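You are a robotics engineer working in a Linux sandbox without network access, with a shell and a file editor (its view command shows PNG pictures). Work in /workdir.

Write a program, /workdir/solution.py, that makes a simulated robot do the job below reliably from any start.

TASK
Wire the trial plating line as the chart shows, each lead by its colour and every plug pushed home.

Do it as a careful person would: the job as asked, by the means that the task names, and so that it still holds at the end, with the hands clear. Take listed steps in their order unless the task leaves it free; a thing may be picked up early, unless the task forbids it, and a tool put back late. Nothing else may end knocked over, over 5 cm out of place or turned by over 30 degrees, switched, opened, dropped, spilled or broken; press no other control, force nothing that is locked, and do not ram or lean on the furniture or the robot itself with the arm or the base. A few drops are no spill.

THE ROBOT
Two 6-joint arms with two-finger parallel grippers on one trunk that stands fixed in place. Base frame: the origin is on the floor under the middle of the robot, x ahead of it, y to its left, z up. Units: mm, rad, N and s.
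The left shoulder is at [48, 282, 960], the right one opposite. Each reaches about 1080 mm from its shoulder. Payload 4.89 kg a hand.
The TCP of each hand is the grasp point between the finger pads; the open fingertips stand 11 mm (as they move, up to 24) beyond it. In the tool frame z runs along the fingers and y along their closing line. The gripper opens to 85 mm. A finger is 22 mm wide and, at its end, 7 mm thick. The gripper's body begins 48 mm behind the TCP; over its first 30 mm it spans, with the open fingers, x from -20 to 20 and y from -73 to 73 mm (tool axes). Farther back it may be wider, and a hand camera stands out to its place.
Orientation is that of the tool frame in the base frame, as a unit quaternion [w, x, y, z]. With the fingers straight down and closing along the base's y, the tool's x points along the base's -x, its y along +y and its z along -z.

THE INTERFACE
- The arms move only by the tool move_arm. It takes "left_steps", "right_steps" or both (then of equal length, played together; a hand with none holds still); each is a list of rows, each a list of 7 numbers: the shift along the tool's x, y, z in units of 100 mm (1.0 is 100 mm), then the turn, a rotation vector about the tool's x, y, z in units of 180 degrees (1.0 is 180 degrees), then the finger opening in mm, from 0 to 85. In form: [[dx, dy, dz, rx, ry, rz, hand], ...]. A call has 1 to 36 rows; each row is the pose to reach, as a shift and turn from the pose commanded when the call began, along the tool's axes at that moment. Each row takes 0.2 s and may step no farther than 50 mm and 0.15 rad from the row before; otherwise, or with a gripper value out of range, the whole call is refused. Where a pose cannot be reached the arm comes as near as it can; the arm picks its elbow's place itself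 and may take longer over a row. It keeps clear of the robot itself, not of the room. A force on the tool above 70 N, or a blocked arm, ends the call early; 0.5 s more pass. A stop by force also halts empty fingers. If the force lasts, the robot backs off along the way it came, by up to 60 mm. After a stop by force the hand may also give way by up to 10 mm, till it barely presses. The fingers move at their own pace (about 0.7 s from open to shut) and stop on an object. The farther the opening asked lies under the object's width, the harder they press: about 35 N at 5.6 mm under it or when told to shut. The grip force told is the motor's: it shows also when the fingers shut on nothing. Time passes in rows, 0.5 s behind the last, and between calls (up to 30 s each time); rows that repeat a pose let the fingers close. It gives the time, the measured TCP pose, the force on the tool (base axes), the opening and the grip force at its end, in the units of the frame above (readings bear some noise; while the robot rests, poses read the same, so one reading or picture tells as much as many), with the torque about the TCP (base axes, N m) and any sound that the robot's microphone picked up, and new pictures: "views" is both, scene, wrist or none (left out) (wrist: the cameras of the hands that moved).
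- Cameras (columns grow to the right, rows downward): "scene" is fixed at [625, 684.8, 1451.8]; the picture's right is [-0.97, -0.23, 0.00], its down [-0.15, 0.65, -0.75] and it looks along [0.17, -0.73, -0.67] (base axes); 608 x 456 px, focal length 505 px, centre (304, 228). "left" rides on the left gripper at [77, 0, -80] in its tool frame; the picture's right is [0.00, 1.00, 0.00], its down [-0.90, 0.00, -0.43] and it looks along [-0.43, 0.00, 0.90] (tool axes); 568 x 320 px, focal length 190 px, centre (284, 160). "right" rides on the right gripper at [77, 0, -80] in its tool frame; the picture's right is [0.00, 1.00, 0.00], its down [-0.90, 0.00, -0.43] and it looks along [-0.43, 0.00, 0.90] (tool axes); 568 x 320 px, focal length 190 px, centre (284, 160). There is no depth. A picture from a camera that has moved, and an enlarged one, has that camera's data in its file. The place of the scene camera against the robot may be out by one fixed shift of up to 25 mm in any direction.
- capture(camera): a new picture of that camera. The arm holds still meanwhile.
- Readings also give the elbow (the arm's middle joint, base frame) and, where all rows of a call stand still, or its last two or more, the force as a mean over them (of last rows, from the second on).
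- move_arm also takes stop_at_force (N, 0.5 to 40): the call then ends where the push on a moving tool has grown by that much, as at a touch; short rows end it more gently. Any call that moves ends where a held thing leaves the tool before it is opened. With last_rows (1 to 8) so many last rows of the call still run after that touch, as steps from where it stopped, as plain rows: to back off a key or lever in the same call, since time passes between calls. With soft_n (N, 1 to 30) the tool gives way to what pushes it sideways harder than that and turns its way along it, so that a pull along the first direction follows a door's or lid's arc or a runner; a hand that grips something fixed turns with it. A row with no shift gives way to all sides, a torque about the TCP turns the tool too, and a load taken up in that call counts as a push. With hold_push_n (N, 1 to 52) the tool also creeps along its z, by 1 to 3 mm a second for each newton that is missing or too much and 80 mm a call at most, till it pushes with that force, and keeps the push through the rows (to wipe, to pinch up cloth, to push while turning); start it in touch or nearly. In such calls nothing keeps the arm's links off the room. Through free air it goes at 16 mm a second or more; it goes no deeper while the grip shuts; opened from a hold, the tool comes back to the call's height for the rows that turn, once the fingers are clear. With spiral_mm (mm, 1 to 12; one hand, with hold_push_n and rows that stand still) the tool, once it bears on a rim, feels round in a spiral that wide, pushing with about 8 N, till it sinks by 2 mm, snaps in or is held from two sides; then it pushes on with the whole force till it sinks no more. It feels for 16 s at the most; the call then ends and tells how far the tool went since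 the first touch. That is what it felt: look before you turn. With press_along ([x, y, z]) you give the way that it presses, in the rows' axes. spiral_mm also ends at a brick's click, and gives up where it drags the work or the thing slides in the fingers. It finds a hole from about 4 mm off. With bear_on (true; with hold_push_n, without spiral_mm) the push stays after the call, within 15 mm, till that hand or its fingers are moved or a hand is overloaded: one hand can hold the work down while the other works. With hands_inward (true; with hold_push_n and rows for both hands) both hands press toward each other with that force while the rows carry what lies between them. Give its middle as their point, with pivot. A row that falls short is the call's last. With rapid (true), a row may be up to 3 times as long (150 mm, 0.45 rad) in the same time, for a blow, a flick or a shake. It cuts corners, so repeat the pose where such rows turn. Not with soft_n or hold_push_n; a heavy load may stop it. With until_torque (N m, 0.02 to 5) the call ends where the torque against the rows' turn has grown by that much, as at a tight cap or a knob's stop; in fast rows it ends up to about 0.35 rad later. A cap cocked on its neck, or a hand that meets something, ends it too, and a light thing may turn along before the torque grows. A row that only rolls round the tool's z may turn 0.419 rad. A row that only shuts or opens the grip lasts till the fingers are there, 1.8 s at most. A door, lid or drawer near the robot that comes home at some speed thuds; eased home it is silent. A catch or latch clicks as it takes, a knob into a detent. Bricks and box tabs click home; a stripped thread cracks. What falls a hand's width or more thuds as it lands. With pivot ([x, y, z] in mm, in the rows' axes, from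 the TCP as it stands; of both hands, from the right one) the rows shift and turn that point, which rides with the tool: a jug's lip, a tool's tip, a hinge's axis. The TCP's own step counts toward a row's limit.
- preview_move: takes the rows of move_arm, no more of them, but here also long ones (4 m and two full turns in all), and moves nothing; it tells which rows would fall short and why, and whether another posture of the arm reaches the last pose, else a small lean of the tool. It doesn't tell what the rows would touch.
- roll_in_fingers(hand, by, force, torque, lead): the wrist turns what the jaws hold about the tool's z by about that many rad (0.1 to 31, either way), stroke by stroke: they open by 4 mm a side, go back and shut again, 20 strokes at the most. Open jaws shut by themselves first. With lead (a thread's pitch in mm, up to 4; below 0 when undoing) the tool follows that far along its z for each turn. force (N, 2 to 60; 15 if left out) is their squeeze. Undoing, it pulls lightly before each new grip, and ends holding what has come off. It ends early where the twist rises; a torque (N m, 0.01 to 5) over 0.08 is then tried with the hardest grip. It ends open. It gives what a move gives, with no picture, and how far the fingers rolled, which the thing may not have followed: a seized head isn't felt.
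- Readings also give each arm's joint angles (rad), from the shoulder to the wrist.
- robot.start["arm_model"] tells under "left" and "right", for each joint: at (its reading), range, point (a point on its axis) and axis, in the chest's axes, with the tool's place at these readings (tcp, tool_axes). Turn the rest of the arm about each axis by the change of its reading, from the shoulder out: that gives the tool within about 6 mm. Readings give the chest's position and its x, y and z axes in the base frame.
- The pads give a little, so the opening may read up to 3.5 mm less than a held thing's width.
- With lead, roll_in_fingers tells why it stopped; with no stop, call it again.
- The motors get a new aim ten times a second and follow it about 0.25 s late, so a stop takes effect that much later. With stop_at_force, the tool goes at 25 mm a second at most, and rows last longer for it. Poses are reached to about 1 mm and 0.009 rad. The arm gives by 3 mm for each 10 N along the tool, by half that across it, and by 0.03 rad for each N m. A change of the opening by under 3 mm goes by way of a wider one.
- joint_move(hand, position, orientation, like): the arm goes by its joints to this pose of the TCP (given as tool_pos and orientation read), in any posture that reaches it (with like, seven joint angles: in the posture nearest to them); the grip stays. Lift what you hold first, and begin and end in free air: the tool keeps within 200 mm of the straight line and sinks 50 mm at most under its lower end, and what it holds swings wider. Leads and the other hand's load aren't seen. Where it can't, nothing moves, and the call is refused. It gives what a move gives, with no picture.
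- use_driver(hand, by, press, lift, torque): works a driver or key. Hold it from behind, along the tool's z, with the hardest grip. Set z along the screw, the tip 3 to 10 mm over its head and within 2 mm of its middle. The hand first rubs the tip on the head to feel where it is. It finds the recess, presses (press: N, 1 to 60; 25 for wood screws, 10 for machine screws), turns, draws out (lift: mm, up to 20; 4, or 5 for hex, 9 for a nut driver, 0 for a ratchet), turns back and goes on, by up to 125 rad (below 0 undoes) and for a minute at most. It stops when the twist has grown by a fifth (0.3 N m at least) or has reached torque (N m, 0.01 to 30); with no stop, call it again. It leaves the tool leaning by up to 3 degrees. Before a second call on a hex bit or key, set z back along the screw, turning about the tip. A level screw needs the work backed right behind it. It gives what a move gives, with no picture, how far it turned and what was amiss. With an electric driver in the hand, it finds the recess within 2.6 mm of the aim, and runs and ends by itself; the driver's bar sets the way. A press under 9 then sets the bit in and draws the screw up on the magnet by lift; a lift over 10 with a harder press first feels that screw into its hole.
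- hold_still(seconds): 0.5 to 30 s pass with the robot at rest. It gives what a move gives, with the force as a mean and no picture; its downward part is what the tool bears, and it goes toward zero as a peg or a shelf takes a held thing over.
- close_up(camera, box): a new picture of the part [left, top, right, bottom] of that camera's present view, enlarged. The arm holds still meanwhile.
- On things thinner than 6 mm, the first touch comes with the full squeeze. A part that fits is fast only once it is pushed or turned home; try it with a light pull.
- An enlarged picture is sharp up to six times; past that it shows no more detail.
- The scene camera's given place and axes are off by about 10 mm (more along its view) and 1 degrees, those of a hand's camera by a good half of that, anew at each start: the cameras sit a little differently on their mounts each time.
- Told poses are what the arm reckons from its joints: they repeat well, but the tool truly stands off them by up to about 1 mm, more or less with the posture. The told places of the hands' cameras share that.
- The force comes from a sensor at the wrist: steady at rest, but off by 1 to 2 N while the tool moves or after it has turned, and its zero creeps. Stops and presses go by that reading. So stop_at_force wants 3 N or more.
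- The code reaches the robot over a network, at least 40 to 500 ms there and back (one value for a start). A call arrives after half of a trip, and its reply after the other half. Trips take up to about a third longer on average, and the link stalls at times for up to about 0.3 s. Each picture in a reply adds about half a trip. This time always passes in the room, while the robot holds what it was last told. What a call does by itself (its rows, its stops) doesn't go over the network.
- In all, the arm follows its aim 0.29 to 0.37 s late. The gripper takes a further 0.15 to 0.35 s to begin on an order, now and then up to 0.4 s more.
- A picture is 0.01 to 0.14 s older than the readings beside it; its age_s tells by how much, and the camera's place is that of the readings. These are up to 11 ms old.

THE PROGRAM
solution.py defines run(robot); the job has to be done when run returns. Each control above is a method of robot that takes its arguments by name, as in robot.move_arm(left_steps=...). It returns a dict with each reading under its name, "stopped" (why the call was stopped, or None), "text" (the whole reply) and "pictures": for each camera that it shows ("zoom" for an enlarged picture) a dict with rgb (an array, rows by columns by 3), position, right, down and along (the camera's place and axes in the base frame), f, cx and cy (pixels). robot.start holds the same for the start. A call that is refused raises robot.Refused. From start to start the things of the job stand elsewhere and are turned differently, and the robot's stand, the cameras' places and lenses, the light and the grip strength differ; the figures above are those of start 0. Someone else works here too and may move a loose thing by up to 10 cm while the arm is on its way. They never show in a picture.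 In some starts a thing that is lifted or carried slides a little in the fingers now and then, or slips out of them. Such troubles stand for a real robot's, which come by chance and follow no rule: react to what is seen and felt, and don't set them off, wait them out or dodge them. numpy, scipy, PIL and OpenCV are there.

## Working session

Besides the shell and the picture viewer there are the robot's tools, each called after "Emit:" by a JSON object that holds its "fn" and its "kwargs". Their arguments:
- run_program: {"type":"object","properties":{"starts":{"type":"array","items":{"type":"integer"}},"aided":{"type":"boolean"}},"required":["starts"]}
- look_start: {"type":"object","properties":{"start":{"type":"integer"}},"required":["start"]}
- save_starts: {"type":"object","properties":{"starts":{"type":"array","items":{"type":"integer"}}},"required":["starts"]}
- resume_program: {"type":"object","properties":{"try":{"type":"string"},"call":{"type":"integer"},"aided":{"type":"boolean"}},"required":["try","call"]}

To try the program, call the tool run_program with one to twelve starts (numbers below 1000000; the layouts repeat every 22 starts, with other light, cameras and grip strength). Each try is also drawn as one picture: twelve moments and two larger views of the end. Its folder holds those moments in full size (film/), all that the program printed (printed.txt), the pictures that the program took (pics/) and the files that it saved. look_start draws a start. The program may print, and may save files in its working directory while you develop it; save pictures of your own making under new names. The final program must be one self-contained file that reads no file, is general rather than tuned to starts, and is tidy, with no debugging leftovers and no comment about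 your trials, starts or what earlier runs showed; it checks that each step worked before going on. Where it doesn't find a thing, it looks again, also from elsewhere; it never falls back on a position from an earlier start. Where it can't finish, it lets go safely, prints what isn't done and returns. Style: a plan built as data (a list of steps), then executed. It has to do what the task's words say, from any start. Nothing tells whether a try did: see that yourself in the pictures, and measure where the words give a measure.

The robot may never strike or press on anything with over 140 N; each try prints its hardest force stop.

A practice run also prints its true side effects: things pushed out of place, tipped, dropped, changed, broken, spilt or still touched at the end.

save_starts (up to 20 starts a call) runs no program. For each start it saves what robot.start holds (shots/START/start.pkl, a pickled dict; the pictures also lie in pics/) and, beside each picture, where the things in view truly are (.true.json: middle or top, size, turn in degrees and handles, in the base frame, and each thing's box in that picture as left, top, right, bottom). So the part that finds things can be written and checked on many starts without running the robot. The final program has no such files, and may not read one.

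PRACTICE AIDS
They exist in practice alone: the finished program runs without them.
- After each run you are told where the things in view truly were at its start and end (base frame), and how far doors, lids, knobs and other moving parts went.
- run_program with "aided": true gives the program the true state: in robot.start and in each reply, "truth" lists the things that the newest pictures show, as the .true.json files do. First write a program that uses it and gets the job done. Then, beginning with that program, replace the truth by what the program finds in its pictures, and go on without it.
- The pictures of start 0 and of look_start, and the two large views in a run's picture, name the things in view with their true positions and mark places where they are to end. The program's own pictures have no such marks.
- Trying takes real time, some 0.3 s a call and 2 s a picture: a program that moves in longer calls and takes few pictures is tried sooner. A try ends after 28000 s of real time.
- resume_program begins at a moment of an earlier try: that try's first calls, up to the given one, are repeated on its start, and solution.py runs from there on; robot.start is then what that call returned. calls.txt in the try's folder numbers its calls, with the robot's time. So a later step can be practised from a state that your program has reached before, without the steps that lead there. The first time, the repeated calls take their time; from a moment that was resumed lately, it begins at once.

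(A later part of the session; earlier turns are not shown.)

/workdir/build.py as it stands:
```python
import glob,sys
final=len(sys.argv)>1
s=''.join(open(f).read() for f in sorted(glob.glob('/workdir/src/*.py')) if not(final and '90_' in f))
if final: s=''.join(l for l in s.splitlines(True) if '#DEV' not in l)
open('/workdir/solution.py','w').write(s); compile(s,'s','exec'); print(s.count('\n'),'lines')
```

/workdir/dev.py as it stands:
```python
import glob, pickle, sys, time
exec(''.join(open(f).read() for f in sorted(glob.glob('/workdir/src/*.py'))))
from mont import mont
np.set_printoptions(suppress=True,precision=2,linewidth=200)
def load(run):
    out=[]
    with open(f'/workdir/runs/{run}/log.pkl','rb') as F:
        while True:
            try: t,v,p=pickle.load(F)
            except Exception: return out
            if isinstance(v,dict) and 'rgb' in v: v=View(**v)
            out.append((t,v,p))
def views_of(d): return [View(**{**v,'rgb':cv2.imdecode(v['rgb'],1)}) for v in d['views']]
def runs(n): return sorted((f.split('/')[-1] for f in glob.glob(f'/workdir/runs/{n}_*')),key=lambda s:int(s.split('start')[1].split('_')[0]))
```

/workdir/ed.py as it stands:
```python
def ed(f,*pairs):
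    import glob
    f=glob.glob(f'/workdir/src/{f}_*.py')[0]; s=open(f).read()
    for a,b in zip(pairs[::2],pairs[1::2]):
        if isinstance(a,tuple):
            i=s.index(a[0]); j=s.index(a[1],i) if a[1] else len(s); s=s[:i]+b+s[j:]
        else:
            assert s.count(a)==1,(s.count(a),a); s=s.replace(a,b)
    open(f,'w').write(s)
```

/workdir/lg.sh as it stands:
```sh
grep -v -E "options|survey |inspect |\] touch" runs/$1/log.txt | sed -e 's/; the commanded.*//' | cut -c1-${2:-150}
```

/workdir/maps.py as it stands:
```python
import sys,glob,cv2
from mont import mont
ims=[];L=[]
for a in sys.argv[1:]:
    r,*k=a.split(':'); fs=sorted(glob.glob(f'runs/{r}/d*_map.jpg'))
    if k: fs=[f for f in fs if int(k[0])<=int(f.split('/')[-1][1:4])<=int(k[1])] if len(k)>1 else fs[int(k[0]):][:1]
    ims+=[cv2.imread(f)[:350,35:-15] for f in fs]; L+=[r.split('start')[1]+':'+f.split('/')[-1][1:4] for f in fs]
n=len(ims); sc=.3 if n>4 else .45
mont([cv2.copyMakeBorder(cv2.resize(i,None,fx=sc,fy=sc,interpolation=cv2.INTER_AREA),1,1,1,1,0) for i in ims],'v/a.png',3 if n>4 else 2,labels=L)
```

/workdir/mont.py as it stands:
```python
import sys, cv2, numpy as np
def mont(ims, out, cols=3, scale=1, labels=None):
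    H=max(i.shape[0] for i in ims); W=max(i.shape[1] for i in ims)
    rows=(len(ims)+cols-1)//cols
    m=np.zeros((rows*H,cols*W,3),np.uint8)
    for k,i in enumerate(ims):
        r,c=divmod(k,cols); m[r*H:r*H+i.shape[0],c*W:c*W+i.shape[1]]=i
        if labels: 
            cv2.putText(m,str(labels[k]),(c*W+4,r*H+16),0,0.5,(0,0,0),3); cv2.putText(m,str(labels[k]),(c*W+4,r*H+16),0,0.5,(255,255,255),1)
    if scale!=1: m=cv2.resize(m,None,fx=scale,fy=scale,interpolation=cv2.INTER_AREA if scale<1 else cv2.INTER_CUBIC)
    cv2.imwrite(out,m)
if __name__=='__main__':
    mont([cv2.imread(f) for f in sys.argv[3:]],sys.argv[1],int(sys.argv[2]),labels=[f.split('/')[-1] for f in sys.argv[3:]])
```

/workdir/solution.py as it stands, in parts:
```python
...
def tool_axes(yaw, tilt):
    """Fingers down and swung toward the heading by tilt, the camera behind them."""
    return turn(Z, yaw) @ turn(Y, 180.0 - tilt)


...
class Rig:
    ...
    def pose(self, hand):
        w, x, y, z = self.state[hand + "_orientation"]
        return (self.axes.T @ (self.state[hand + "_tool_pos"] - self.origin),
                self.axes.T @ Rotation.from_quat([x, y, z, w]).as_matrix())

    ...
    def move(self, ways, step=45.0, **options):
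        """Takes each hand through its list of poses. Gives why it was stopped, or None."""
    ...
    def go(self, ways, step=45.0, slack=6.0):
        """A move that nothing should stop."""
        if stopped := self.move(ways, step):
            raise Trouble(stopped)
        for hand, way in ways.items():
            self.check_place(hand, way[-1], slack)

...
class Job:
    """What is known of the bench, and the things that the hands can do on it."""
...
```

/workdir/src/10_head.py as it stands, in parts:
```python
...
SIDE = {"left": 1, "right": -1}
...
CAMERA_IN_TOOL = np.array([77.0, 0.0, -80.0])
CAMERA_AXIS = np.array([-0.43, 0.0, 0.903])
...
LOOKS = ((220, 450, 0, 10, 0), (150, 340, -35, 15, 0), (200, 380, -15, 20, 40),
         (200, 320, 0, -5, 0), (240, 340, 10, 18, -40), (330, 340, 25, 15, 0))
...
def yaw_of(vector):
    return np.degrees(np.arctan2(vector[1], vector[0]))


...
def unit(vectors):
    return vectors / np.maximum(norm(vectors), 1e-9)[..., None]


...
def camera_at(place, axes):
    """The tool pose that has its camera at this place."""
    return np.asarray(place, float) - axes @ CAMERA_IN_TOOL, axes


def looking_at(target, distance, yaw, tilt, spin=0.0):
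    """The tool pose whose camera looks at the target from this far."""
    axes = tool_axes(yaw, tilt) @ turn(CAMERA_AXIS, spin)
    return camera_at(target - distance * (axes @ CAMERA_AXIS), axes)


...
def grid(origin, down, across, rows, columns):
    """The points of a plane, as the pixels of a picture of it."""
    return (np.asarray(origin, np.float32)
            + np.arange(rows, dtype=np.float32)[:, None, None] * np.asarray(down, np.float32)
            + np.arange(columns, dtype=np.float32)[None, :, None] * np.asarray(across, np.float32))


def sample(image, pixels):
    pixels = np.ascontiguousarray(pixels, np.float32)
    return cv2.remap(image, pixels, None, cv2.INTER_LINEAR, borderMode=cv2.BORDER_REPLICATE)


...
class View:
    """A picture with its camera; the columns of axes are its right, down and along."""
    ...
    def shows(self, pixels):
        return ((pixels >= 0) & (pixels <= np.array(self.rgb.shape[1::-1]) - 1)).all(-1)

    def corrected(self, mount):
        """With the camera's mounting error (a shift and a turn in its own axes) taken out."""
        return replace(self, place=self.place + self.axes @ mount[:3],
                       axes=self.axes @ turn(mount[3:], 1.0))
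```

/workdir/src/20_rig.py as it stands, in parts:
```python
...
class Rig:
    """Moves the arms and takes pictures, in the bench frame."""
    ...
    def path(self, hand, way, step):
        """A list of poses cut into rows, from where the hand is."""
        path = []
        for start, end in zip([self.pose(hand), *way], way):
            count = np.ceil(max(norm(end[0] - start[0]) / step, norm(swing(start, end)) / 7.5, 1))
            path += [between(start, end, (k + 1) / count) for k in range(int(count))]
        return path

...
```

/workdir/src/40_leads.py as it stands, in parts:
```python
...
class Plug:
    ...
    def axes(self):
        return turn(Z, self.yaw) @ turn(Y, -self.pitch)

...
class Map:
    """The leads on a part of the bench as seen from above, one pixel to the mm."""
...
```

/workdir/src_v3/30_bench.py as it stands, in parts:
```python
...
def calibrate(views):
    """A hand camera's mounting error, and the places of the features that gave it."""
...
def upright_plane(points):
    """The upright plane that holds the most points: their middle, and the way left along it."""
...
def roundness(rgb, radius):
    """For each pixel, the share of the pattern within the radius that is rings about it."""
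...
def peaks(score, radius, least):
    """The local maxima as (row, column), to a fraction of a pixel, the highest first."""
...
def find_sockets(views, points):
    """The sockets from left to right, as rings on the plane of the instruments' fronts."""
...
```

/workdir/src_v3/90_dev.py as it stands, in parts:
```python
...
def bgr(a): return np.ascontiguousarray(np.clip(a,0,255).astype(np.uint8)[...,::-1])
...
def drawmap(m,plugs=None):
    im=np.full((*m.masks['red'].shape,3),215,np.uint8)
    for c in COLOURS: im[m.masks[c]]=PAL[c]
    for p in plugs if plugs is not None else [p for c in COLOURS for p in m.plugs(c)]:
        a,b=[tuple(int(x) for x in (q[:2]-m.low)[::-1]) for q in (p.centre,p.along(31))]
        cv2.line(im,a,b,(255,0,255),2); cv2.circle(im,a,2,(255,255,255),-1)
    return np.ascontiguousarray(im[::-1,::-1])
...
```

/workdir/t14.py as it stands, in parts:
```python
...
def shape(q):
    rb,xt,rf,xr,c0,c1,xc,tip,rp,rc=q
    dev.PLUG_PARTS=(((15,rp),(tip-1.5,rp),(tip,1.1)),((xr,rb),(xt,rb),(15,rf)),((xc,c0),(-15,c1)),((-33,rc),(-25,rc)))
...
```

```bash
cd /workdir && export OPENBLAS_NUM_THREADS=1; python3 st.py 015; ls runs/015_start117/pics | grep png | tr '\n' ' '; python3 - <<'E'
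import cv2,glob
from mont import mont
f=sorted(glob.glob('runs/015_start117/pics/*.png')); f=[x for x in f if 31<=int(x.split('/')[-1][:3])<=39]
mont([cv2.imread(x) for x in f],'v/a.png',3,0.7,labels=[x[-12:] for x in f])
E
```

```text
110  Rl> Yl> Kr10 Kr6 Br7 Bl4 Gl> Yl3 Yl~![610] Yl~ Yl![658] Yl![670] Yl![684] Yl~ Yl~![734] Rl2 Rl~![835] Rl~![856] Rl~''![890] Hp Rl5 Gr8 Gr9 Yl~ Yl![1174] Yl![1188] Yl~ Yl![1233] Yl![1247] Yl~ Yl1
111  Gl> Kl> Yl1 Yl3 Rl2 Rl5 Br7 Bl4 Gl> Gr8 Gr9 Kl6 Kr~ Kr10p
112  Gl> Kl> Yl1 Yl3 Rr5 Rl~![430] Rl~ Rl~![485] Rl~ Rl2 Br7 Bl4 Gl> Gr'8 Gr9 Kl6? Kr10
113  Gl> Kl> Yl1 Yl3 Rl2 Rl'5 Br7 Bl4 Gl> Gr8 Gr9p Kl'6 Kr10p
114  Gl> Kl> Yl1 Yl3 Br7 Bl4 Kl6? Kr10 Rl2 Rr'5 Gr'8 Gr9
116  Gl> Kr> Yl1 Yl3 Rl2 Rl5 Br7 Bl4 Gl> Gr8 Gr9 Kr10 Kr6
117 ![41]![58]![77]![97]![97]
122  Gl> Kl> Yl'1 Yl3 Rl2 Rl5 Br7 Bl4 Gr8 Gr9 Kl6? Kr10
123  Gl> Kl> Yl1 Yl3 Rl2 Rl5 Br7 Bl4 Gr'8 Gr9 Kl6 Kr10
127  Gl> Kl> Yl1 Yl3 Rr'5 Rl2 Br7 Bl4 Gl> Gr''8 Gr9 Kl6? Kr'10
130  Gl> Kr> Yl1 Yl3 Rl2 Rl5 Br4 Br7 Gl> Gr9 Gr8 Kr10 Kr6
pick 127 [0.64 0.66 0.74 0.81 0.82]
held 101 [0.44 0.45 0.72 0.79 0.81]
meas 113 [0.53 0.55 0.69 0.79 0.81]
heldpitch 101 [-1.07 -0.16  1.39  4.52  6.91]
pickpitch 127 [-0.9  -0.64  0.2   0.82  1.5 ]
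touch 141 [-0.68 -0.52  0.14  0.69  7.48]
pinch 12 [ 0.    0.79  2.8  11.08 12.8 ]
proudx 113 [-21.5  -16.83 -15.   -14.3  -13.7 ]
000_left.png 000_right.png 000_scene.png 002_left.png 003_zoom.png 004_right.png 005_zoom.png 008_left.png 009_zoom.png 010_right.png 011_zoom.png 013_left.png 014_zoom.png 015_right.png 017_zoom.png 019_left.png 020_zoom.png 022_right.png 023_zoom.png 025_left.png 027_zoom.png 028_right.png 029_zoom.png 031_left.png 032_zoom.png 033_right.png 035_zoom.png 038_zoom.png 039_zoom.png 041_zoom.png 042_zoom.png 045_zoom.png 046_zoom.png 049_zoom.png 050_zoom.png 052_zoom.png 053_zoom.png 056_zoom.png 057_zoom.png 060_zoom.png 061_zoom.png 063_zoom.png 064_zoom.png 067_zoom.png 068_zoom.png 071_zoom.png 072_zoom.png 074_zoom.png 075_zoom.png 078_zoom.png 079_zoom.png 
```

View /workdir/v/a.png

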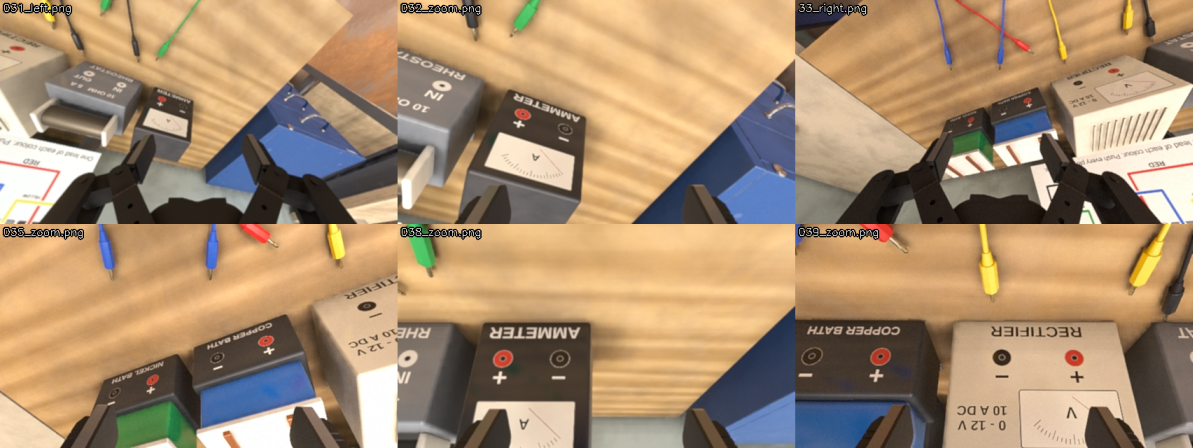

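```bash
cd /workdir && export OPENBLAS_NUM_THREADS=1 && cat runs/015_start117/pics/038_zoom.json; echo; cat runs/015_start117/pics/000_left.json; echo; grep -l "find_sockets" t*.py
```

```text
{"position": [692.9, 320.3, 894.6], "right": [-0.004, 1.0, 0.002], "down": [0.4462, -0.0, 0.8949], "along": [0.8949, 0.0044, -0.4462], "f": 379.5, "cx": 284.0, "cy": 200.0, "age_s": 0.112}
{"position": [527.7, 204.4, 1205.2], "right": [0.0002, 1.0, 0.0007], "down": [0.9019, -0.0004, 0.4318], "along": [0.4318, 0.0005, -0.9019], "f": 189.7, "cx": 284.0, "cy": 160.0, "age_s": 0.12}
t5.py
```

```bash
cd /workdir && export OPENBLAS_NUM_THREADS=1 && cat t5.py | head -30; ls shots | tr '\n' ' '; nproc; free -g | head -2
```

```text
from dev import *
out={}
for r in runs('007'):
    L=load(r); t0=time.time()
    shots=[((t,v.hand),v) for t,v,p in L if t.startswith('cal')]
    m,pts=calibrate(shots); t1=time.time()
    S=find_sockets([v.corrected(m[v.hand]) for _,v in shots],pts)
    k=np.polyfit(S[:,1],S[:,0],1); yaw=-np.degrees(np.arctan(k[0]))
    print(r,m['left'],m['right'],len(pts),round(t1-t0,1),round(time.time()-t1,1),S.mean(0),round(yaw,2))
    print(((S-S.mean(0))@turn(Z,yaw)).T.round(1))
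    v=[v for t,v,p in L if t=='chart'][1].corrected(m['right']); v=replace(v,axes=turn(Z,-yaw)@v.axes)
    print(*read_chart(v))
    out[r]=(m,S,yaw)
pickle.dump(out,open('cal007.pkl','wb'))
0 1 10 11 12 13 14 15 16 17 18 19 2 20 21 22 23 3 4 5 6 7 8 9 2
               total        used        free      shared  buff/cache   available
Mem:               3           0           3           0           0           3
```

```bash
cd /workdir && export OPENBLAS_NUM_THREADS=1 && cat > cal.py <<'E'
# cache calibration + socket views of runs
from dev import *
import json,os
def pics(r,n=30):
    out=[]
    for k,f in enumerate(sorted(glob.glob(f'runs/{r}/pics/*.png'))[3:3+n]):
        j=json.load(open(f[:-3]+'json')); hand=('left','right')[(k//2)%2 if k<24 else k%2]
        out.append(View(hand,cv2.imread(f)[...,::-1].copy(),np.array(j['position']),Rotation.from_matrix(np.c_[j['right'],j['down'],j['along']]).as_matrix(),j['f'],np.array([j['cx'],j['cy']])-.5))
    return out
def get(r):
    V=pics(r); f=f'runs/{r}/cal.pkl'
    if not os.path.exists(f): pickle.dump({h:calibrate([v for v in V if v.hand==h]) for h in SIDE},open(f,'wb'))
    C=pickle.load(open(f,'rb'))
    return [v.corrected(C[v.hand][0]) for v in V],np.concatenate([C[h][1] for h in SIDE]),C
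if __name__=='__main__':
  for r in sum((runs(a) if len(a)==3 else [a] for a in sys.argv[1:]),[]):
    V,P,C=get(r); middle,left=upright_plane(P)
    print(r,[len(C[h][1]) for h in SIDE],middle.round(),round(yaw_of(left)-90,2),(abs((P-middle)@np.cross(left,Z))<2.5).sum(),(abs(P[:,0]-905)<3).sum(),end=' ')
    try: S=find_sockets(V[24:],P); print('ok',S.mean(0))
    except Trouble as e: print(e)
E
python3 cal.py 015
```

```text
015_start110 [1229, 619] [904. -25. 791.] 0.02 961 996 ok [904.04 -40.56 783.92]
015_start111 [1155, 1059] [905. -29. 791.] 0.01 1263 1293 ok [904.79 -41.35 784.44]
015_start112 [1068, 1214] [906. -30. 787.] 0.11 1297 1317 ok [905.72 -39.18 784.7 ]
015_start113 [907, 1285] [905. -42. 786.] -0.02 1067 1101 ok [904.67 -41.48 784.61]
015_start114 [1014, 694] [905. -31. 786.] -0.06 795 814 ok [905.47 -38.19 784.62]
015_start116 [1150, 966] [905.   8. 788.] 0.11 1085 1108 ok [905.49   7.8  784.35]
015_start117 [1460, 1282] [906. -83. 788.] -0.07 1510 1485 ok [906.02 -88.98 784.69]
015_start122 [1053, 792] [904. -26. 788.] -0.08 973 1000 ok [904.39 -40.54 785.17]
015_start123 [746, 709] [903. -37. 788.] -0.2 701 691 ok [903.47 -39.31 783.97]
015_start127 [759, 853] [905. -44. 785.] 0.24 736 759 ok [905.26 -40.83 785.17]
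015_start130 [1250, 797] [904. -58. 789.] 0.03 1172 1215 ok [904.24 -91.66 784.03]
```

Emit:
{"fn": "save_starts", "kwargs": {"starts": [117,110]}}

```text
shots/117: start.pkl, pics/000_scene.true.json, pics/000_right.true.json, pics/000_left.true.json
shots/110: start.pkl, pics/000_scene.true.json, pics/000_right.true.json, pics/000_left.true.json
```

```bash
cd /workdir && export OPENBLAS_NUM_THREADS=1 && cat > t22.py <<'E'
from cal import *
for n in (0,1,2,3,4,5,110,117):
    class R: start=pickle.load(open(f'shots/{n}/start.pkl','rb'))
    rig=Rig(R); print(n,rig.told_offset)
V=[replace(v,place=v.place-rig.told_offset[v.hand]) for v in pics('015_start117')]
C={h:calibrate([v for v in V if v.hand==h]) for h in SIDE}; print([C[h][0] for h in SIDE],[get('015_start117')[2][h][0] for h in SIDE])
P=np.concatenate([C[h][1] for h in SIDE]); V=[v.corrected(C[v.hand][0]) for v in V]
middle,left=upright_plane(P); print(middle,left)
scale=.6
for view in V[24:]:
    corner = middle + ((view.place - middle) @ left + 180.0) * left + 100.0 * Z
    pixels = view.pixels(grid(corner, -scale * Z, -scale * left, 330, 600))
    score = roundness(cv2.GaussianBlur(sample(view.rgb, pixels), (0, 0), 0.8),20)
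    whole = view.shows(pixels - 15) & view.shows(pixels + 15)
    print(*['%.0f/%.0f:%.2f'%(*(corner - scale * (row * Z + column * left))[1:],score[round(row),round(column)]) for row, column in peaks(score * whole, 12, 0.5)])
print(find_sockets(V[24:],P))
E
python3 t22.py
```

```text
0 {'left': array([-0.3,  0.5,  0.1]), 'right': array([-1.7, -0.5, -0.4])}
1 {'left': array([-0.24, -0.1 ,  0.05]), 'right': array([-0.9, -1.7, -1.2])}
2 {'left': array([ 0.6, -0.1,  0.1]), 'right': array([ 1.2,  1.1, -0.4])}
3 {'left': array([-0.3, -0.5, -0.1]), 'right': array([-0.2, -2. , -0.7])}
4 {'left': array([ 0.86, -0.04,  0.05]), 'right': array([ 0.96,  0.84, -0.55])}
5 {'left': array([ 0. , -0.6, -0.3]), 'right': array([ 1.7, -1.1, -1.1])}
110 {'left': array([-0.36,  0.1 , -0.35]), 'right': array([-1.2, -0.9, -0.5])}
117 {'left': array([ 3.16,  0.1 , -5.95]), 'right': array([ 1.1 ,  1.44, -1.3 ])}
[array([  1.83,   0.19, -19.79,  -0.56,  -0.74,  -0.06]), array([ -4.24,   1.72, -14.09,  -0.34,   0.29,  -0.45])] [array([  1.83,   0.19, -19.79,  -0.56,  -0.74,  -0.06]), array([ -4.24,   1.72, -14.09,  -0.34,   0.29,  -0.45])]
[904.17 -83.45 792.45] [-0.  1.  0.]
228/791:0.97 284/792:0.87 228/812:0.69 257/856:0.68 218/843:0.52 216/763:0.51
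-126/785:0.98 -243/785:0.97 -56/785:0.92 -56/806:0.71 -242/806:0.65 -137/697:0.56 -66/840:0.54
68/792:0.97 134/792:0.97 228/792:0.96 284/792:0.80 228/813:0.68 77/812:0.59 134/837:0.53 284/812:0.52 27/779:0.51 216/764:0.51 12/729:0.50 177/782:0.50
-126/785:0.98 -243/785:0.97 -408/785:0.97 -309/785:0.84 -408/805:0.67 -243/806:0.64 -340/837:0.55 -454/755:0.54 -308/805:0.52
-125/791:0.98 68/792:0.97 134/792:0.96 -55/791:0.93 -54/812:0.71 77/812:0.59 21/818:0.55 134/837:0.53
-407/785:0.96 -308/785:0.88 -474/785:0.84 -408/805:0.65 -308/805:0.50Traceback (most recent call last):
  File "/workdir/t22.py", line 16, in <module>
    print(find_sockets(V[24:],P))
          ~~~~~~~~~~~~^^^^^^^^^^
  File "<string>", line 392, in find_sockets
dev.Trouble: 6 sockets are seen, not 10
```

```bash
cd /workdir && export OPENBLAS_NUM_THREADS=1 && cat > t23.py <<'E'
from cal import *
for n,r in ((117,'015_start117'),(110,'015_start110'),(8,'012_start8')):
    class R: start=pickle.load(open(f'shots/{n}/start.pkl','rb'))
    rig=Rig(R); V=pics(r); ahead=R.start['chest position']+np.array([900,0,-175.])
    for k,(h,side) in enumerate(SIDE.items()):
        print(n,h,rig.told_offset[h],'mount',get(r)[2][h][0],R.start[h+'_orientation'])
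        o=[]
        for i,(aside,distance,yaw,tilt,spin) in enumerate(LOOKS):
            p,A=looking_at(ahead+side*aside*Y,distance,side*yaw,tilt,side*spin); v=V[4*i+2*k]
            o.append((v.place-p-A@CAMERA_IN_TOOL).round(1))
        print('   ',*o)
E
python3 t23.py; grep -l told_offset t*.py src_v*/* | head
```

```text
117 left [ 3.16  0.1  -5.95] mount [  1.83   0.19 -19.79  -0.56  -0.74  -0.06] [0.001, 0.0, 1.0, 0.0]
    [ 4.6  0.  -5.3] [ 4.1 -2.2 -5.3] [ 5.4 -1.1 -4.4] [ 2.2  0.1 -6. ] [ 5.4  2.2 -4.3] [ 5.1  1.4 -4.7]
117 right [ 1.1   1.44 -1.3 ] mount [ -4.24   1.72 -14.09  -0.34   0.29  -0.45] [0.0, 0.0, 1.0, -0.001]
    [ 1.1  2.3 -0.9] [ 1.4  1.8 -0.9] [ 1.2  1.2 -1.7] [ 1.5  2.  -0.9] [ 2.2  0.8 -2.3] [ 1.2  1.7 -0.7]
110 left [-0.36  0.1  -0.35] mount [-1.76 -2.72  7.48  0.07 -0.3  -0.04] [-0.001, 0.0, 1.0, 0.0]
    [ 0.4 -0.6 -0.2] [-0.5  0.7  0.9] [ 0.3  0.1 -1.3] [-0.4 -0.1  0.5] [-0.2 -1.4 -1.8] [-0.6  0.3  0.4]
110 right [-1.2 -0.9 -0.5] mount [-2.34 -1.68 -0.24  0.03  0.89 -0.  ] [0.0, 0.0, 1.0, 0.0]
    [-1.2 -0.7 -0.4] [-0.5 -0.8 -1.5] [-0.3 -1.7  0.3] [-1.6 -0.7  0. ] [-1.5 -1.8 -0. ] [-0.6 -1.  -0.9]
8 left [-0.06 -0.45 -0.35] mount [ 3.19  5.6   8.65 -0.05  0.17 -0.45] [-0.001, 0.001, 1.0, 0.0]
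    [ 0.  -0.7 -0.2] [ 0.3 -1.1  0.2] [-0.1 -0.  -0.7] [ 0.5 -0.4 -0.7] [0.4 0.6 0.8] [ 0.3 -0.9 -0.1]
8 right [ 0.7 -1.6 -0.4] mount [ 4.72 -0.61 -5.22 -0.51 -0.11 -0.07] [0.0, 0.0, 1.0, 0.0]
    [ 0.5 -1.8 -1.1] [ 0.9 -1.  -0.7] [ 1.3 -1.7 -1.1] [ 0.8 -1.6 -0.6] [ 0.5 -1.5 -1. ] [ 1.  -1.4 -1.3]
t16.py
t22.py
t23.py
src_v1/20_rig.py
src_v2/20_rig.py
src_v3/20_rig.py
```

```bash
cd /workdir && python3 build.py && cat >> solution.py <<'E'


def run(robot):
    job=Job(robot); rig=job.rig; out=[]
    ahead = robot.start["chest position"] + np.array([900.0, 0.0, -175.0])
    strip=lambda r:{k:({h:{a:b for a,b in p.items() if a!='rgb'} for h,p in v.items()} if k=='pictures' else v) for k,v in r.items() if k!='truth'}
    for aside, distance, yaw, tilt, spin in LOOKS+((300,300,0,38,0),(300,400,-80,20,0),(300,400,70,20,0),(250,400,0,66,0)):
        rig.go({hand: [looking_at(ahead + side * aside * Y+150*Z*(tilt>60), distance, side * yaw, tilt, side * spin)] for hand, side in SIDE.items()}, slack=np.inf) if abs(yaw)<60 else rig.move({h:[(rig.pose(h)[0]*[1,0,0]+[0,330*s,1100],tool_axes(s*yaw,tilt))] for h,s in SIDE.items()})
        out.append((strip(rig.state),{h:strip(robot.capture(camera=h)) for h in SIDE}))
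    print(list(out[0][1]['left']))
    pickle.dump((strip(robot.start),out),open('o.pkl','wb'))
E
```

```text
1690 lines
```

Emit:
{"fn": "run_program", "kwargs": {"starts": [117,5], "aided": true}}

```text
start 117: the program ran to its end; ended at 40 s after 30 calls; force stops 0; side effects: none; picture: runs/017_start117/film.png
truly, at the start (base frame, mm): red lead middle [645.0, -244.0, 744.0]; red plug middle [702.0, -129.0, 746.0], turned -58.0 degrees; red plug middle [792.0, -212.0, 747.0], turned -55.0 degrees; yellow lead middle [711.0, -89.0, 743.0]; yellow plug middle [831.0, -17.0, 746.0], turned -85.0 degrees; yellow plug middle [842.0, -136.0, 746.0], turned -85.0 degrees; blue lead middle [656.0, -269.0, 743.0]; blue plug middle [794.0, -268.0, 747.0], turned -117.0 degrees; blue plug middle [745.0, -376.0, 746.0], turned -115.0 degrees; green lead middle [670.0, 178.0, 743.0]; green plug middle [808.0, 195.0, 746.0], turned -109.0 degrees; green plug middle [769.0, 81.0, 747.0], turned -109.0 degrees; black lead middle [730.0, 45.0, 743.0]; black plug middle [830.0, 142.0, 746.0], turned -71.0 degrees; black plug middle [868.0, 28.0, 746.0], turned -71.0 degrees
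truly, at the end (base frame, mm): red lead middle [645.0, -244.0, 744.0]; red plug middle [702.0, -129.0, 746.0], turned -58.0 degrees; red plug middle [792.0, -212.0, 747.0], turned -55.0 degrees; yellow lead middle [711.0, -89.0, 743.0]; yellow plug middle [831.0, -17.0, 746.0], turned -85.0 degrees; yellow plug middle [842.0, -136.0, 746.0], turned -85.0 degrees; blue lead middle [656.0, -269.0, 743.0]; blue plug middle [794.0, -268.0, 747.0], turned -117.0 degrees; blue plug middle [745.0, -376.0, 746.0], turned -115.0 degrees; green lead middle [670.0, 178.0, 743.0]; green plug middle [808.0, 195.0, 746.0], turned -109.0 degrees; green plug middle [769.0, 81.0, 747.0], turned -109.0 degrees; black lead middle [730.0, 45.0, 743.0]; black plug middle [830.0, 142.0, 746.0], turned -71.0 degrees; black plug middle [868.0, 28.0, 746.0], turned -71.0 degrees
['stopped', 'text', 'taken', 'pictures']

start 5: the program ran to its end; ended at 30 s after 30 calls; force stops 0; side effects: none; picture: runs/017_start5/film.png
truly, at the start (base frame, mm): red lead middle [649.0, -252.0, 743.0]; red plug middle [753.0, -160.0, 746.0], turned -74.0 degrees; red plug middle [786.0, -275.0, 746.0], turned -74.0 degrees; yellow lead middle [632.0, -56.0, 742.0]; yellow plug middle [749.0, 18.0, 746.0], turned -83.0 degrees; yellow plug middle [763.0, -101.0, 746.0], turned -83.0 degrees; blue lead middle [715.0, -503.0, 743.0]; blue plug middle [848.0, -460.0, 746.0], turned -98.0 degrees; blue plug middle [831.0, -579.0, 746.0], turned -98.0 degrees; green lead middle [710.0, 174.0, 743.0]; green plug middle [787.0, 290.0, 746.0], turned -59.0 degrees; green plug middle [848.0, 186.0, 746.0], turned -59.0 degrees; black lead middle [748.0, -57.0, 744.0]; black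 plug middle [877.0, 2.0, 746.0], turned -95.0 degrees; black plug middle [867.0, -118.0, 746.0], turned -95.0 degrees
truly, at the end (base frame, mm): red lead middle [649.0, -252.0, 743.0]; red plug middle [753.0, -160.0, 746.0], turned -74.0 degrees; red plug middle [786.0, -275.0, 746.0], turned -74.0 degrees; yellow lead middle [632.0, -56.0, 742.0]; yellow plug middle [749.0, 18.0, 746.0], turned -83.0 degrees; yellow plug middle [763.0, -101.0, 746.0], turned -83.0 degrees; blue lead middle [715.0, -503.0, 743.0]; blue plug middle [848.0, -460.0, 746.0], turned -98.0 degrees; blue plug middle [831.0, -579.0, 746.0], turned -98.0 degrees; green lead middle [710.0, 174.0, 743.0]; green plug middle [787.0, 290.0, 746.0], turned -59.0 degrees; green plug middle [848.0, 186.0, 746.0], turned -59.0 degrees; black lead middle [748.0, -57.0, 744.0]; black plug middle [877.0, 2.0, 746.0], turned -95.0 degrees; black plug middle [867.0, -118.0, 746.0], turned -95.0 degrees
['stopped', 'text', 'taken', 'pictures']
```

```bash
cd /workdir && export OPENBLAS_NUM_THREADS=1 && python3 build.py && cat > t24.py <<'E'
from dev import *
for r in runs('017'):
    s,out=pickle.load(open(f'runs/{r}/o.pkl','rb'))
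    for h in SIDE:
        M=[];d=[]
        for st,p in [(s,s['pictures'][h])]+[(a,b[h]['pictures'][h]) for a,b in out]:
            C=Rotation.from_matrix(np.c_[p['right'],p['down'],p['along']]).as_matrix()
            w,x,y,z=st[h+'_orientation']; A=Rotation.from_quat([x,y,z,w]).as_matrix()
            M.append(np.c_[np.eye(3),A]); d.append(np.array(p['position'])-st[h+'_tool_pos'])
        for n in (7,11):
            m,dd=np.concatenate(M[:n]),np.concatenate(d[:n]); x=np.linalg.lstsq(m,dd,rcond=None)[0]
            print(r,h,n,x,'res',abs(m@x-dd).max().round(2),(A.T@C)[:,2].round(4).tolist())
E
python3 t24.py; cat t16.py | head -20
```

```text
1690 lines
017_start5 left 7 [  0.2   -0.47   0.01  76.94   0.02 -79.6 ] res 0.74 [-0.4306, -0.0013, 0.9025]
017_start5 left 11 [  0.06  -0.51   0.06  76.87   0.07 -79.67] res 0.85 [-0.4306, -0.0013, 0.9025]
017_start5 right 7 [  1.84  -1.15  -1.26  77.07  -0.19 -80.31] res 0.45 [-0.4313, 0.0014, 0.9022]
017_start5 right 11 [  1.57  -1.12  -0.83  76.88  -0.26 -79.98] res 0.54 [-0.4313, 0.0014, 0.9022]
017_start117 left 7 [  0.46   0.19  -0.15  74.26  -0.06 -74.47] res 0.44 [-0.4299, 0.0008, 0.9029]
017_start117 left 11 [  0.28   0.32   0.38  74.13  -0.13 -73.92] res 0.47 [-0.4299, 0.0008, 0.9029]
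017_start117 right 7 [  0.63   1.52  -0.44  76.55   0.02 -79.28] res 0.66 [-0.4293, -0.0, 0.9032]
017_start117 right 11 [  0.56   1.53  -0.42  76.51   0.01 -79.16] res 0.74 [-0.4293, -0.0, 0.9032]
import dev
from dev import *
dev.dev_log=lambda j,*a: print(*map(dev._s,a))
C=pickle.load(open('cal007.pkl','rb')); ims=[]
O=np.array([905,-40,740.])
class R: start=pickle.load(open('shots/0/start.pkl','rb'))
for r in runs('007'):
    L=load(r); t0=time.time()
    fix=lambda v: replace(v,place=v.place-C[r][v.hand][1]-O).corrected(C[r][v.hand][0])
    V=[fix(v) for t,v,p in L if t=='survey']
    job=Job(R); job.rig.origin=O
    job.wood={h:np.median(np.concatenate([sample(v.rgb,v.pixels(grid([-250,v.place[1]-100,0],5*X,5*Y,40,40))).reshape(-1,3) for v in V if v.hand==h]),0) for h in SIDE}
    job.map=m=Map(V,job.wood,np.array([-390,-640]),np.array([0,640])); job.corners=m.keep_to_bench()
    job.loose={c:m.plugs(c) for c in COLOURS}
    job.connections=[Connection(k+1,c,np.array([0,y,45.])) for k,(c,y) in enumerate(zip('yellow red yellow blue red black blue green green black'.split(),[373,317,223,157,35,-35,-152,-218,-317,-384]))]
    print(r,job.corners,[len(v) for v in job.loose.values()],job.rig.told_offset if r=='007_start1' else '')
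    c,st=plan_next(job,[],np.random.default_rng(0))
    for s in st: print('  ',s.action.__name__,*map(dev._s,s.arguments))
    print(time.time()-t0)
    for c in ():
```

```bash
cd /workdir && export OPENBLAS_NUM_THREADS=1 && cat >> t24.py <<'E'
        res=(dd-m@x).reshape(-1,3); P=np.array([s[h+'_tool_pos']]+[a[h+'_tool_pos'] for a,b in out]); u=unit(np.diff(P,axis=0))
        print('   rms',res.std(0),'along motion',(res[1:]*u).sum(1))
E
python3 t24.py | grep rms
```

```text
   rms [0.22 0.17 0.33] along motion [-0.    0.18 -0.15  0.46 -0.19  0.09 -0.05  0.45 -0.34 -0.05]
   rms [0.28 0.29 0.28] along motion [-0.14  0.14 -0.35  0.48  0.13 -0.27 -0.4   0.21 -0.67 -0.05]
   rms [0.14 0.23 0.25] along motion [ 0.2  -0.1   0.12 -0.31  0.12 -0.4   0.23  0.1  -0.46 -0.06]
   rms [0.26 0.2  0.28] along motion [-0.02  0.19 -0.37 -0.13  0.22 -0.16  0.35 -0.05 -0.37 -0.03]
```

```bash
cd /workdir && export OPENBLAS_NUM_THREADS=1 && cat > t25.py <<'E'
from dev import *
import dev
ls=dev.least_squares; last={}
def L(*a,**k): r=ls(*a,**k); last['r']=r; return r
dev.least_squares=L
for r in runs('017'):
    s,out=pickle.load(open(f'runs/{r}/o.pkl','rb'))
    for h in SIDE:
        F=sorted(glob.glob(f'runs/{r}/pics/*_{h}.png'))[1:]
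        for mode in (0,1,.5):
            V=[]
            for f,(st,b) in zip(F,out):
                p=b[h]['pictures'][h]; C=Rotation.from_matrix(np.c_[p['right'],p['down'],p['along']]).as_matrix()
                A=C@np.c_[Y,np.cross(CAMERA_AXIS,Y),CAMERA_AXIS].T
                V.append(View(h,cv2.imread(f)[...,::-1].copy(),(1-mode)*np.array(p['position'])+mode*(st[h+'_tool_pos']+A@CAMERA_IN_TOOL),C,p['f'],np.array([p['cx'],p['cy']])-.5))
            m,P=calibrate(V); print(r,h,mode,m,len(last['r'].fun),np.median(abs(last['r'].fun)).round(4))
E
python3 t25.py
```

```text
017_start5 left 0 [ 1.63 -3.09  8.08 -0.13 -0.06 -0.38] 956 0.2127
017_start5 left 1 [ 2.15 -3.01  8.57 -0.08 -0.15 -0.38] 961 0.23
017_start5 left 0.5 [ 1.93 -3.16  8.32 -0.12 -0.11 -0.38] 961 0.2208
017_start5 right 0 [ 1.36 -0.08 -5.9   0.35 -0.05 -0.29] 881 0.2347
017_start5 right 1 [ 1.2   0.41 -5.59  0.42 -0.05 -0.24] 879 0.2356
017_start5 right 0.5 [ 1.27  0.18 -5.75  0.39 -0.05 -0.27] 878 0.2308
017_start117 left 0 [  1.74   0.42 -20.31  -0.54  -0.72  -0.07] 1438 0.2005
017_start117 left 1 [  1.59  -0.01 -13.57  -0.63  -0.71  -0.06] 1518 0.1925
017_start117 left 0.5 [  1.6    0.2  -16.94  -0.58  -0.71  -0.07] 1517 0.1894
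017_start117 right 0 [ -3.93   1.65 -14.23  -0.35   0.23  -0.5 ] 1154 0.2153
017_start117 right 1 [ -3.33   1.82 -13.63  -0.34   0.19  -0.51] 1156 0.2203
017_start117 right 0.5 [ -3.61   1.7  -13.93  -0.35   0.21  -0.51] 1157 0.2155
```

```bash
cd /workdir && export OPENBLAS_NUM_THREADS=1 && python3 - <<'E'
from ed import ed
ed(20,'''        self.told_offset = {hand: camera_at(self.lens[hand]["position"], self.pose(hand)[1])[0]
                            - self.pose(hand)[0] for hand in SIDE}
''','',('        axes = Rotation.from_matrix(np.c_[shot','        return view.corrected'),'''        place, axes = self.pose(hand)
        told = Rotation.from_matrix(np.c_[shot["right"], shot["down"], shot["along"]]).as_matrix()
        view = View(hand, np.asarray(shot["rgb"], np.uint8), place + axes @ CAMERA_IN_TOOL,
                    self.axes.T @ told, shot["f"], np.array([shot["cx"], shot["cy"]]) - 0.5)
''')
E
sh lg.sh 015_start110 150 | awk '{t=substr($1,2)+0} t>=540 && t<=960' | grep -v -E "held|depth|touch x"; python3 maps.py 015_start110:25:62
```

```text
[556] lay_lead left <yellow [-181.4  418.7    6.5] yaw 50.0 pitch 0.0>
[572] plug_in left yellow3
[585]  push it sank and bears again,  snap [8.7, -0.3, -0.6]
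[591]  fit d026_measure3 <yellow [-15.1 222.5  45.1] yaw -0.2 pitch 0.1> 0.74
[597] MAP d027_map [-309. -583.  589.] - - 0.2 -0.1 - 0.5 0.9 - - 0.4
[597] draw_cable left <yellow [-182.4  417.1    6. ] yaw 37.2 pitch 0.0> [-75.2  27.4   0. ] 18.00
[610]  pinch 12.80
[610] TROUBLE the fingers don't hold one cable 
[623] MAP d028_map [-308. -583.  589.] - - 0.6 0.6 - -0.2 0.4 - - 0.6
[623] draw_cable left <yellow [-205.8  399.1    6. ] yaw 38.7 pitch 0.0> [-50.   0.   0.] 18.00
[635]  pinch 2.80
[652] MAP d029_map [-309. -583.  590.] - - 0.7 0.6 - -0.2 0.4 - - 0.4
[652] pick_up left <yellow [-251.  432.    6.] yaw 75.0 pitch 0.0>
[658]  near d030_near
[658] TROUBLE the yellow plug isn't where it was seen 
[664] MAP d031_map [-308. -583.  590.] - - 0.1 -0.3 - -0.1 1.1 - - 0.5
[664] pick_up left <yellow [-252.  430.    6.] yaw 75.0 pitch 0.0>
[670]  near d032_near
[670] TROUBLE the yellow plug isn't where it was seen 
[678] MAP d033_map [-309. -583.  590.] - - 1.2 1.0 - -0.3 0.3 - - 0.8
[678] pick_up left <yellow [-253.  432.    6.] yaw 75.0 pitch 0.0>
[684]  near d034_near
[684] TROUBLE the yellow plug isn't where it was seen 
[691] MAP d035_map [-309. -583.  590.] - - 0.7 0.2 - 0.5 -0.0 - - 0.4
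[691] draw_cable left <yellow [-272.   265.1    6. ] yaw -72.5 pitch 0.0> [47.  17.1  0. ] 18.00
[705]  pinch 3.20
[720] MAP d036_map [-308. -583.  590.] - - 1.1 0.8 - 0.1 0.7 - - 0.4
[720] draw_cable left <yellow [-239.   401.8    6. ] yaw 81.7 pitch 0.0> [-25.  -43.3   0. ] 18.00
[734]  pinch 7.60
[734] TROUBLE the fingers don't hold one cable 
[748] MAP d037_map [-308. -583.  590.] - - 0.6 0.1 - -0.2 0.9 - - 0.4
[748] pick_up left <red [-118.  467.    6.] yaw -40.0 pitch 0.0>
[755]  fit d038_pick <red [-117.   466.7    7.2] yaw -36.0 pitch 0.3> 0.77
[764] lift_lead left <red [-230.7  280.8  571.7] yaw -16.4 pitch 60.0>
[787] lay_lead left <red [-246.7  -17.2    6.5] yaw -110.0 pitch 0.0>
[803] plug_in left red2
[816]  push it sank and bears again,  snap [10.8, -0.1, 0.0]
[822]  fit d040_measure2 <red [-14.8 316.5  45.3] yaw 0.0 pitch -0.0> 0.67
[828] MAP d041_map [-308. -583.  590.] - -0.0 0.1 -0.1 - -0.6 0.9 - - 1.0
[828] draw_cable left <red [-115.   285.9    6. ] yaw 13.1 pitch 0.0> [-91.9  77.1   0. ] 18.00
[835]  near d042_near
[835] TROUBLE the red cable doesn't lie free where it was seen 
[842] MAP d043_map [-309. -583.  589.] - -0.3 0.6 0.2 - 0.4 0.9 - - 0.4
[842] draw_cable left <red [-92.3 312.2   6. ] yaw 23.6 pitch 0.0> [-47.   17.1   0. ] 18.00
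[856]  pinch 0.00
[856] TROUBLE the fingers don't hold one cable 
[869] MAP d044_map [-309. -583.  590.] - -0.2 1.1 0.9 - -0.2 0.2 - - 0.6
[869] draw_cable left <red [-138.5  297.7    6. ] yaw 22.6 pitch 0.0> [-50.   0.   0.] 18.00
[884]  pinch 2.40
[886]  guard pose[-141.7  298.1   43.2] [ 0.6 -0.3 -0.5] 2.40 stopped in row 2 (left hand): the force on the tool changed by as much as was asked
[888]  guard pose[-144.5  297.8   42.2] [-0.4  0.5 -0.1] 2.40 stopped in row 2 (left hand): the force on the tool changed by as much as was asked
[890] TROUBLE the lead is caught 
[904]  fit d045_measure2 <red [-21.5 316.6  45.3] yaw 0.0 pitch -0.0> 0.61
[909]  fit d046_measure2 <red [-21.3 316.7  45.3] yaw -0.3 pitch 1.3> 0.81
[909] MAP d047_map [-308. -583.  590.] - 6.3 -0.0 -0.0 - 0.4 1.0 - - 0.2
[909] push_home left red2
[920]  press_on False None [-17.7   2.    2.1]
[927]  fit d048_measure2 <red [-14.7 316.5  45.3] yaw 0.1 pitch 0.0> 0.67
[934] MAP d049_map [-309. -583.  590.] - -0.0 0.5 0.1 - 0.3 0.9 - - 0.6
[934] pick_up left <red [-239.    5.    6.] yaw -95.0 pitch 0.0>
[942]  fit d050_pick <red [-239.6    5.6    7. ] yaw -98.1 pitch 0.6> 0.72
[952] carry left <red [-145.    34.8   72. ] yaw 0.0 pitch 0.0>
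[956] plug_in left red5
```

View /workdir/v/a.png

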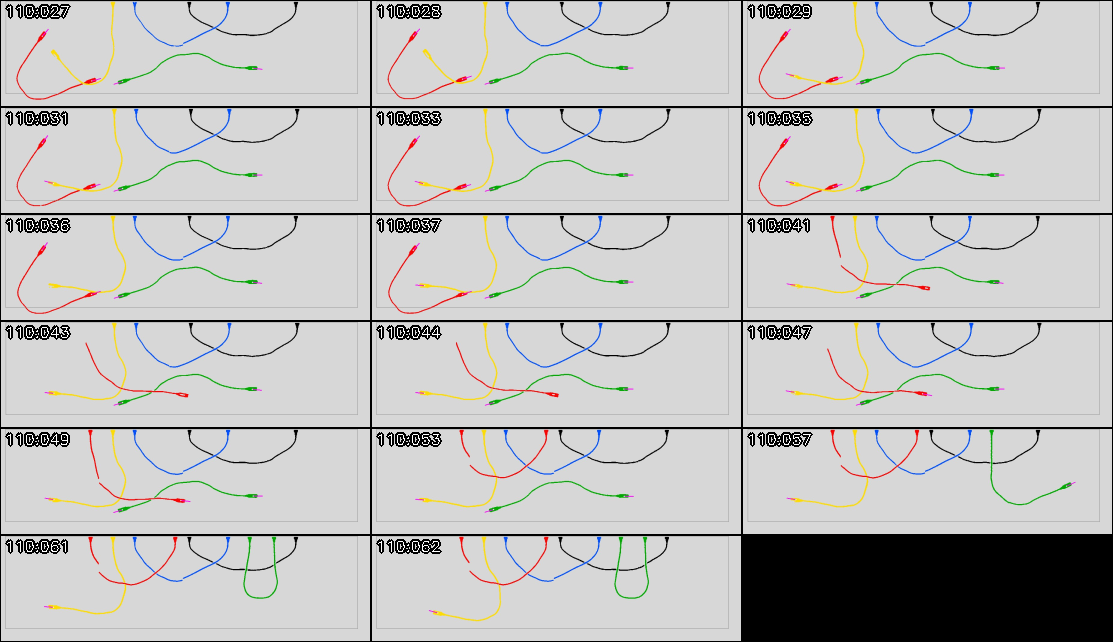

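```bash
cd /workdir && export OPENBLAS_NUM_THREADS=1 && cat > crop.py <<'E'
# crop.py RUN:map:x:y ... -> ortho picture + mask around a point
from dev import *
ims=[]
def ortho(V,m):
    im=np.zeros((*m.plane.shape[:2],3),np.uint8); least=np.full(im.shape[:2],np.inf)
    for v in V:
        px=v.pixels(m.plane); s=abs(m.plane[...,1]-v.place[1]); u=v.shows(px)&(s<least); least[u]=s[u]; im[u]=sample(v.rgb,px)[u]
    return bgr(im)[::-1,::-1]
if __name__=='__main__':
  for a in sys.argv[1:]:
    r,n,x,y=a.split(':'); x,y=float(x),float(y)
    d=[d for t,d,_ in load(r) if t.startswith(f'd{int(n):03d}')][0]; V=views_of(d)
    m=Map(V,d['wood'],np.array([x-45,y-50]),np.array([x+45,y+50])); k=drawmap(m); k[m.wood[::-1,::-1]&(k[...,0]==215)]=(170,200,220)
    ims.append(np.vstack([ortho(V,m),k])); print(d['wood'])
  mont(ims,'v/a.png',len(ims),2)
E
python3 crop.py 015_start110:27:-180:418 015_start110:30:-250:432 015_start110:41:-240:0 015_start110:43:-240:0 015_start110:42:-115:286
```

```text
{'left': array([218., 192., 146.]), 'right': array([181., 151., 113.])}
{'left': array([210., 181., 139.]), 'right': array([185., 154., 115.])}
{'left': array([218., 188., 144.]), 'right': array([180., 151., 113.])}
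{'left': array([220., 190., 146.]), 'right': array([176., 147., 110.])}
{'left': array([218., 188., 144.]), 'right': array([180., 151., 113.])}
```

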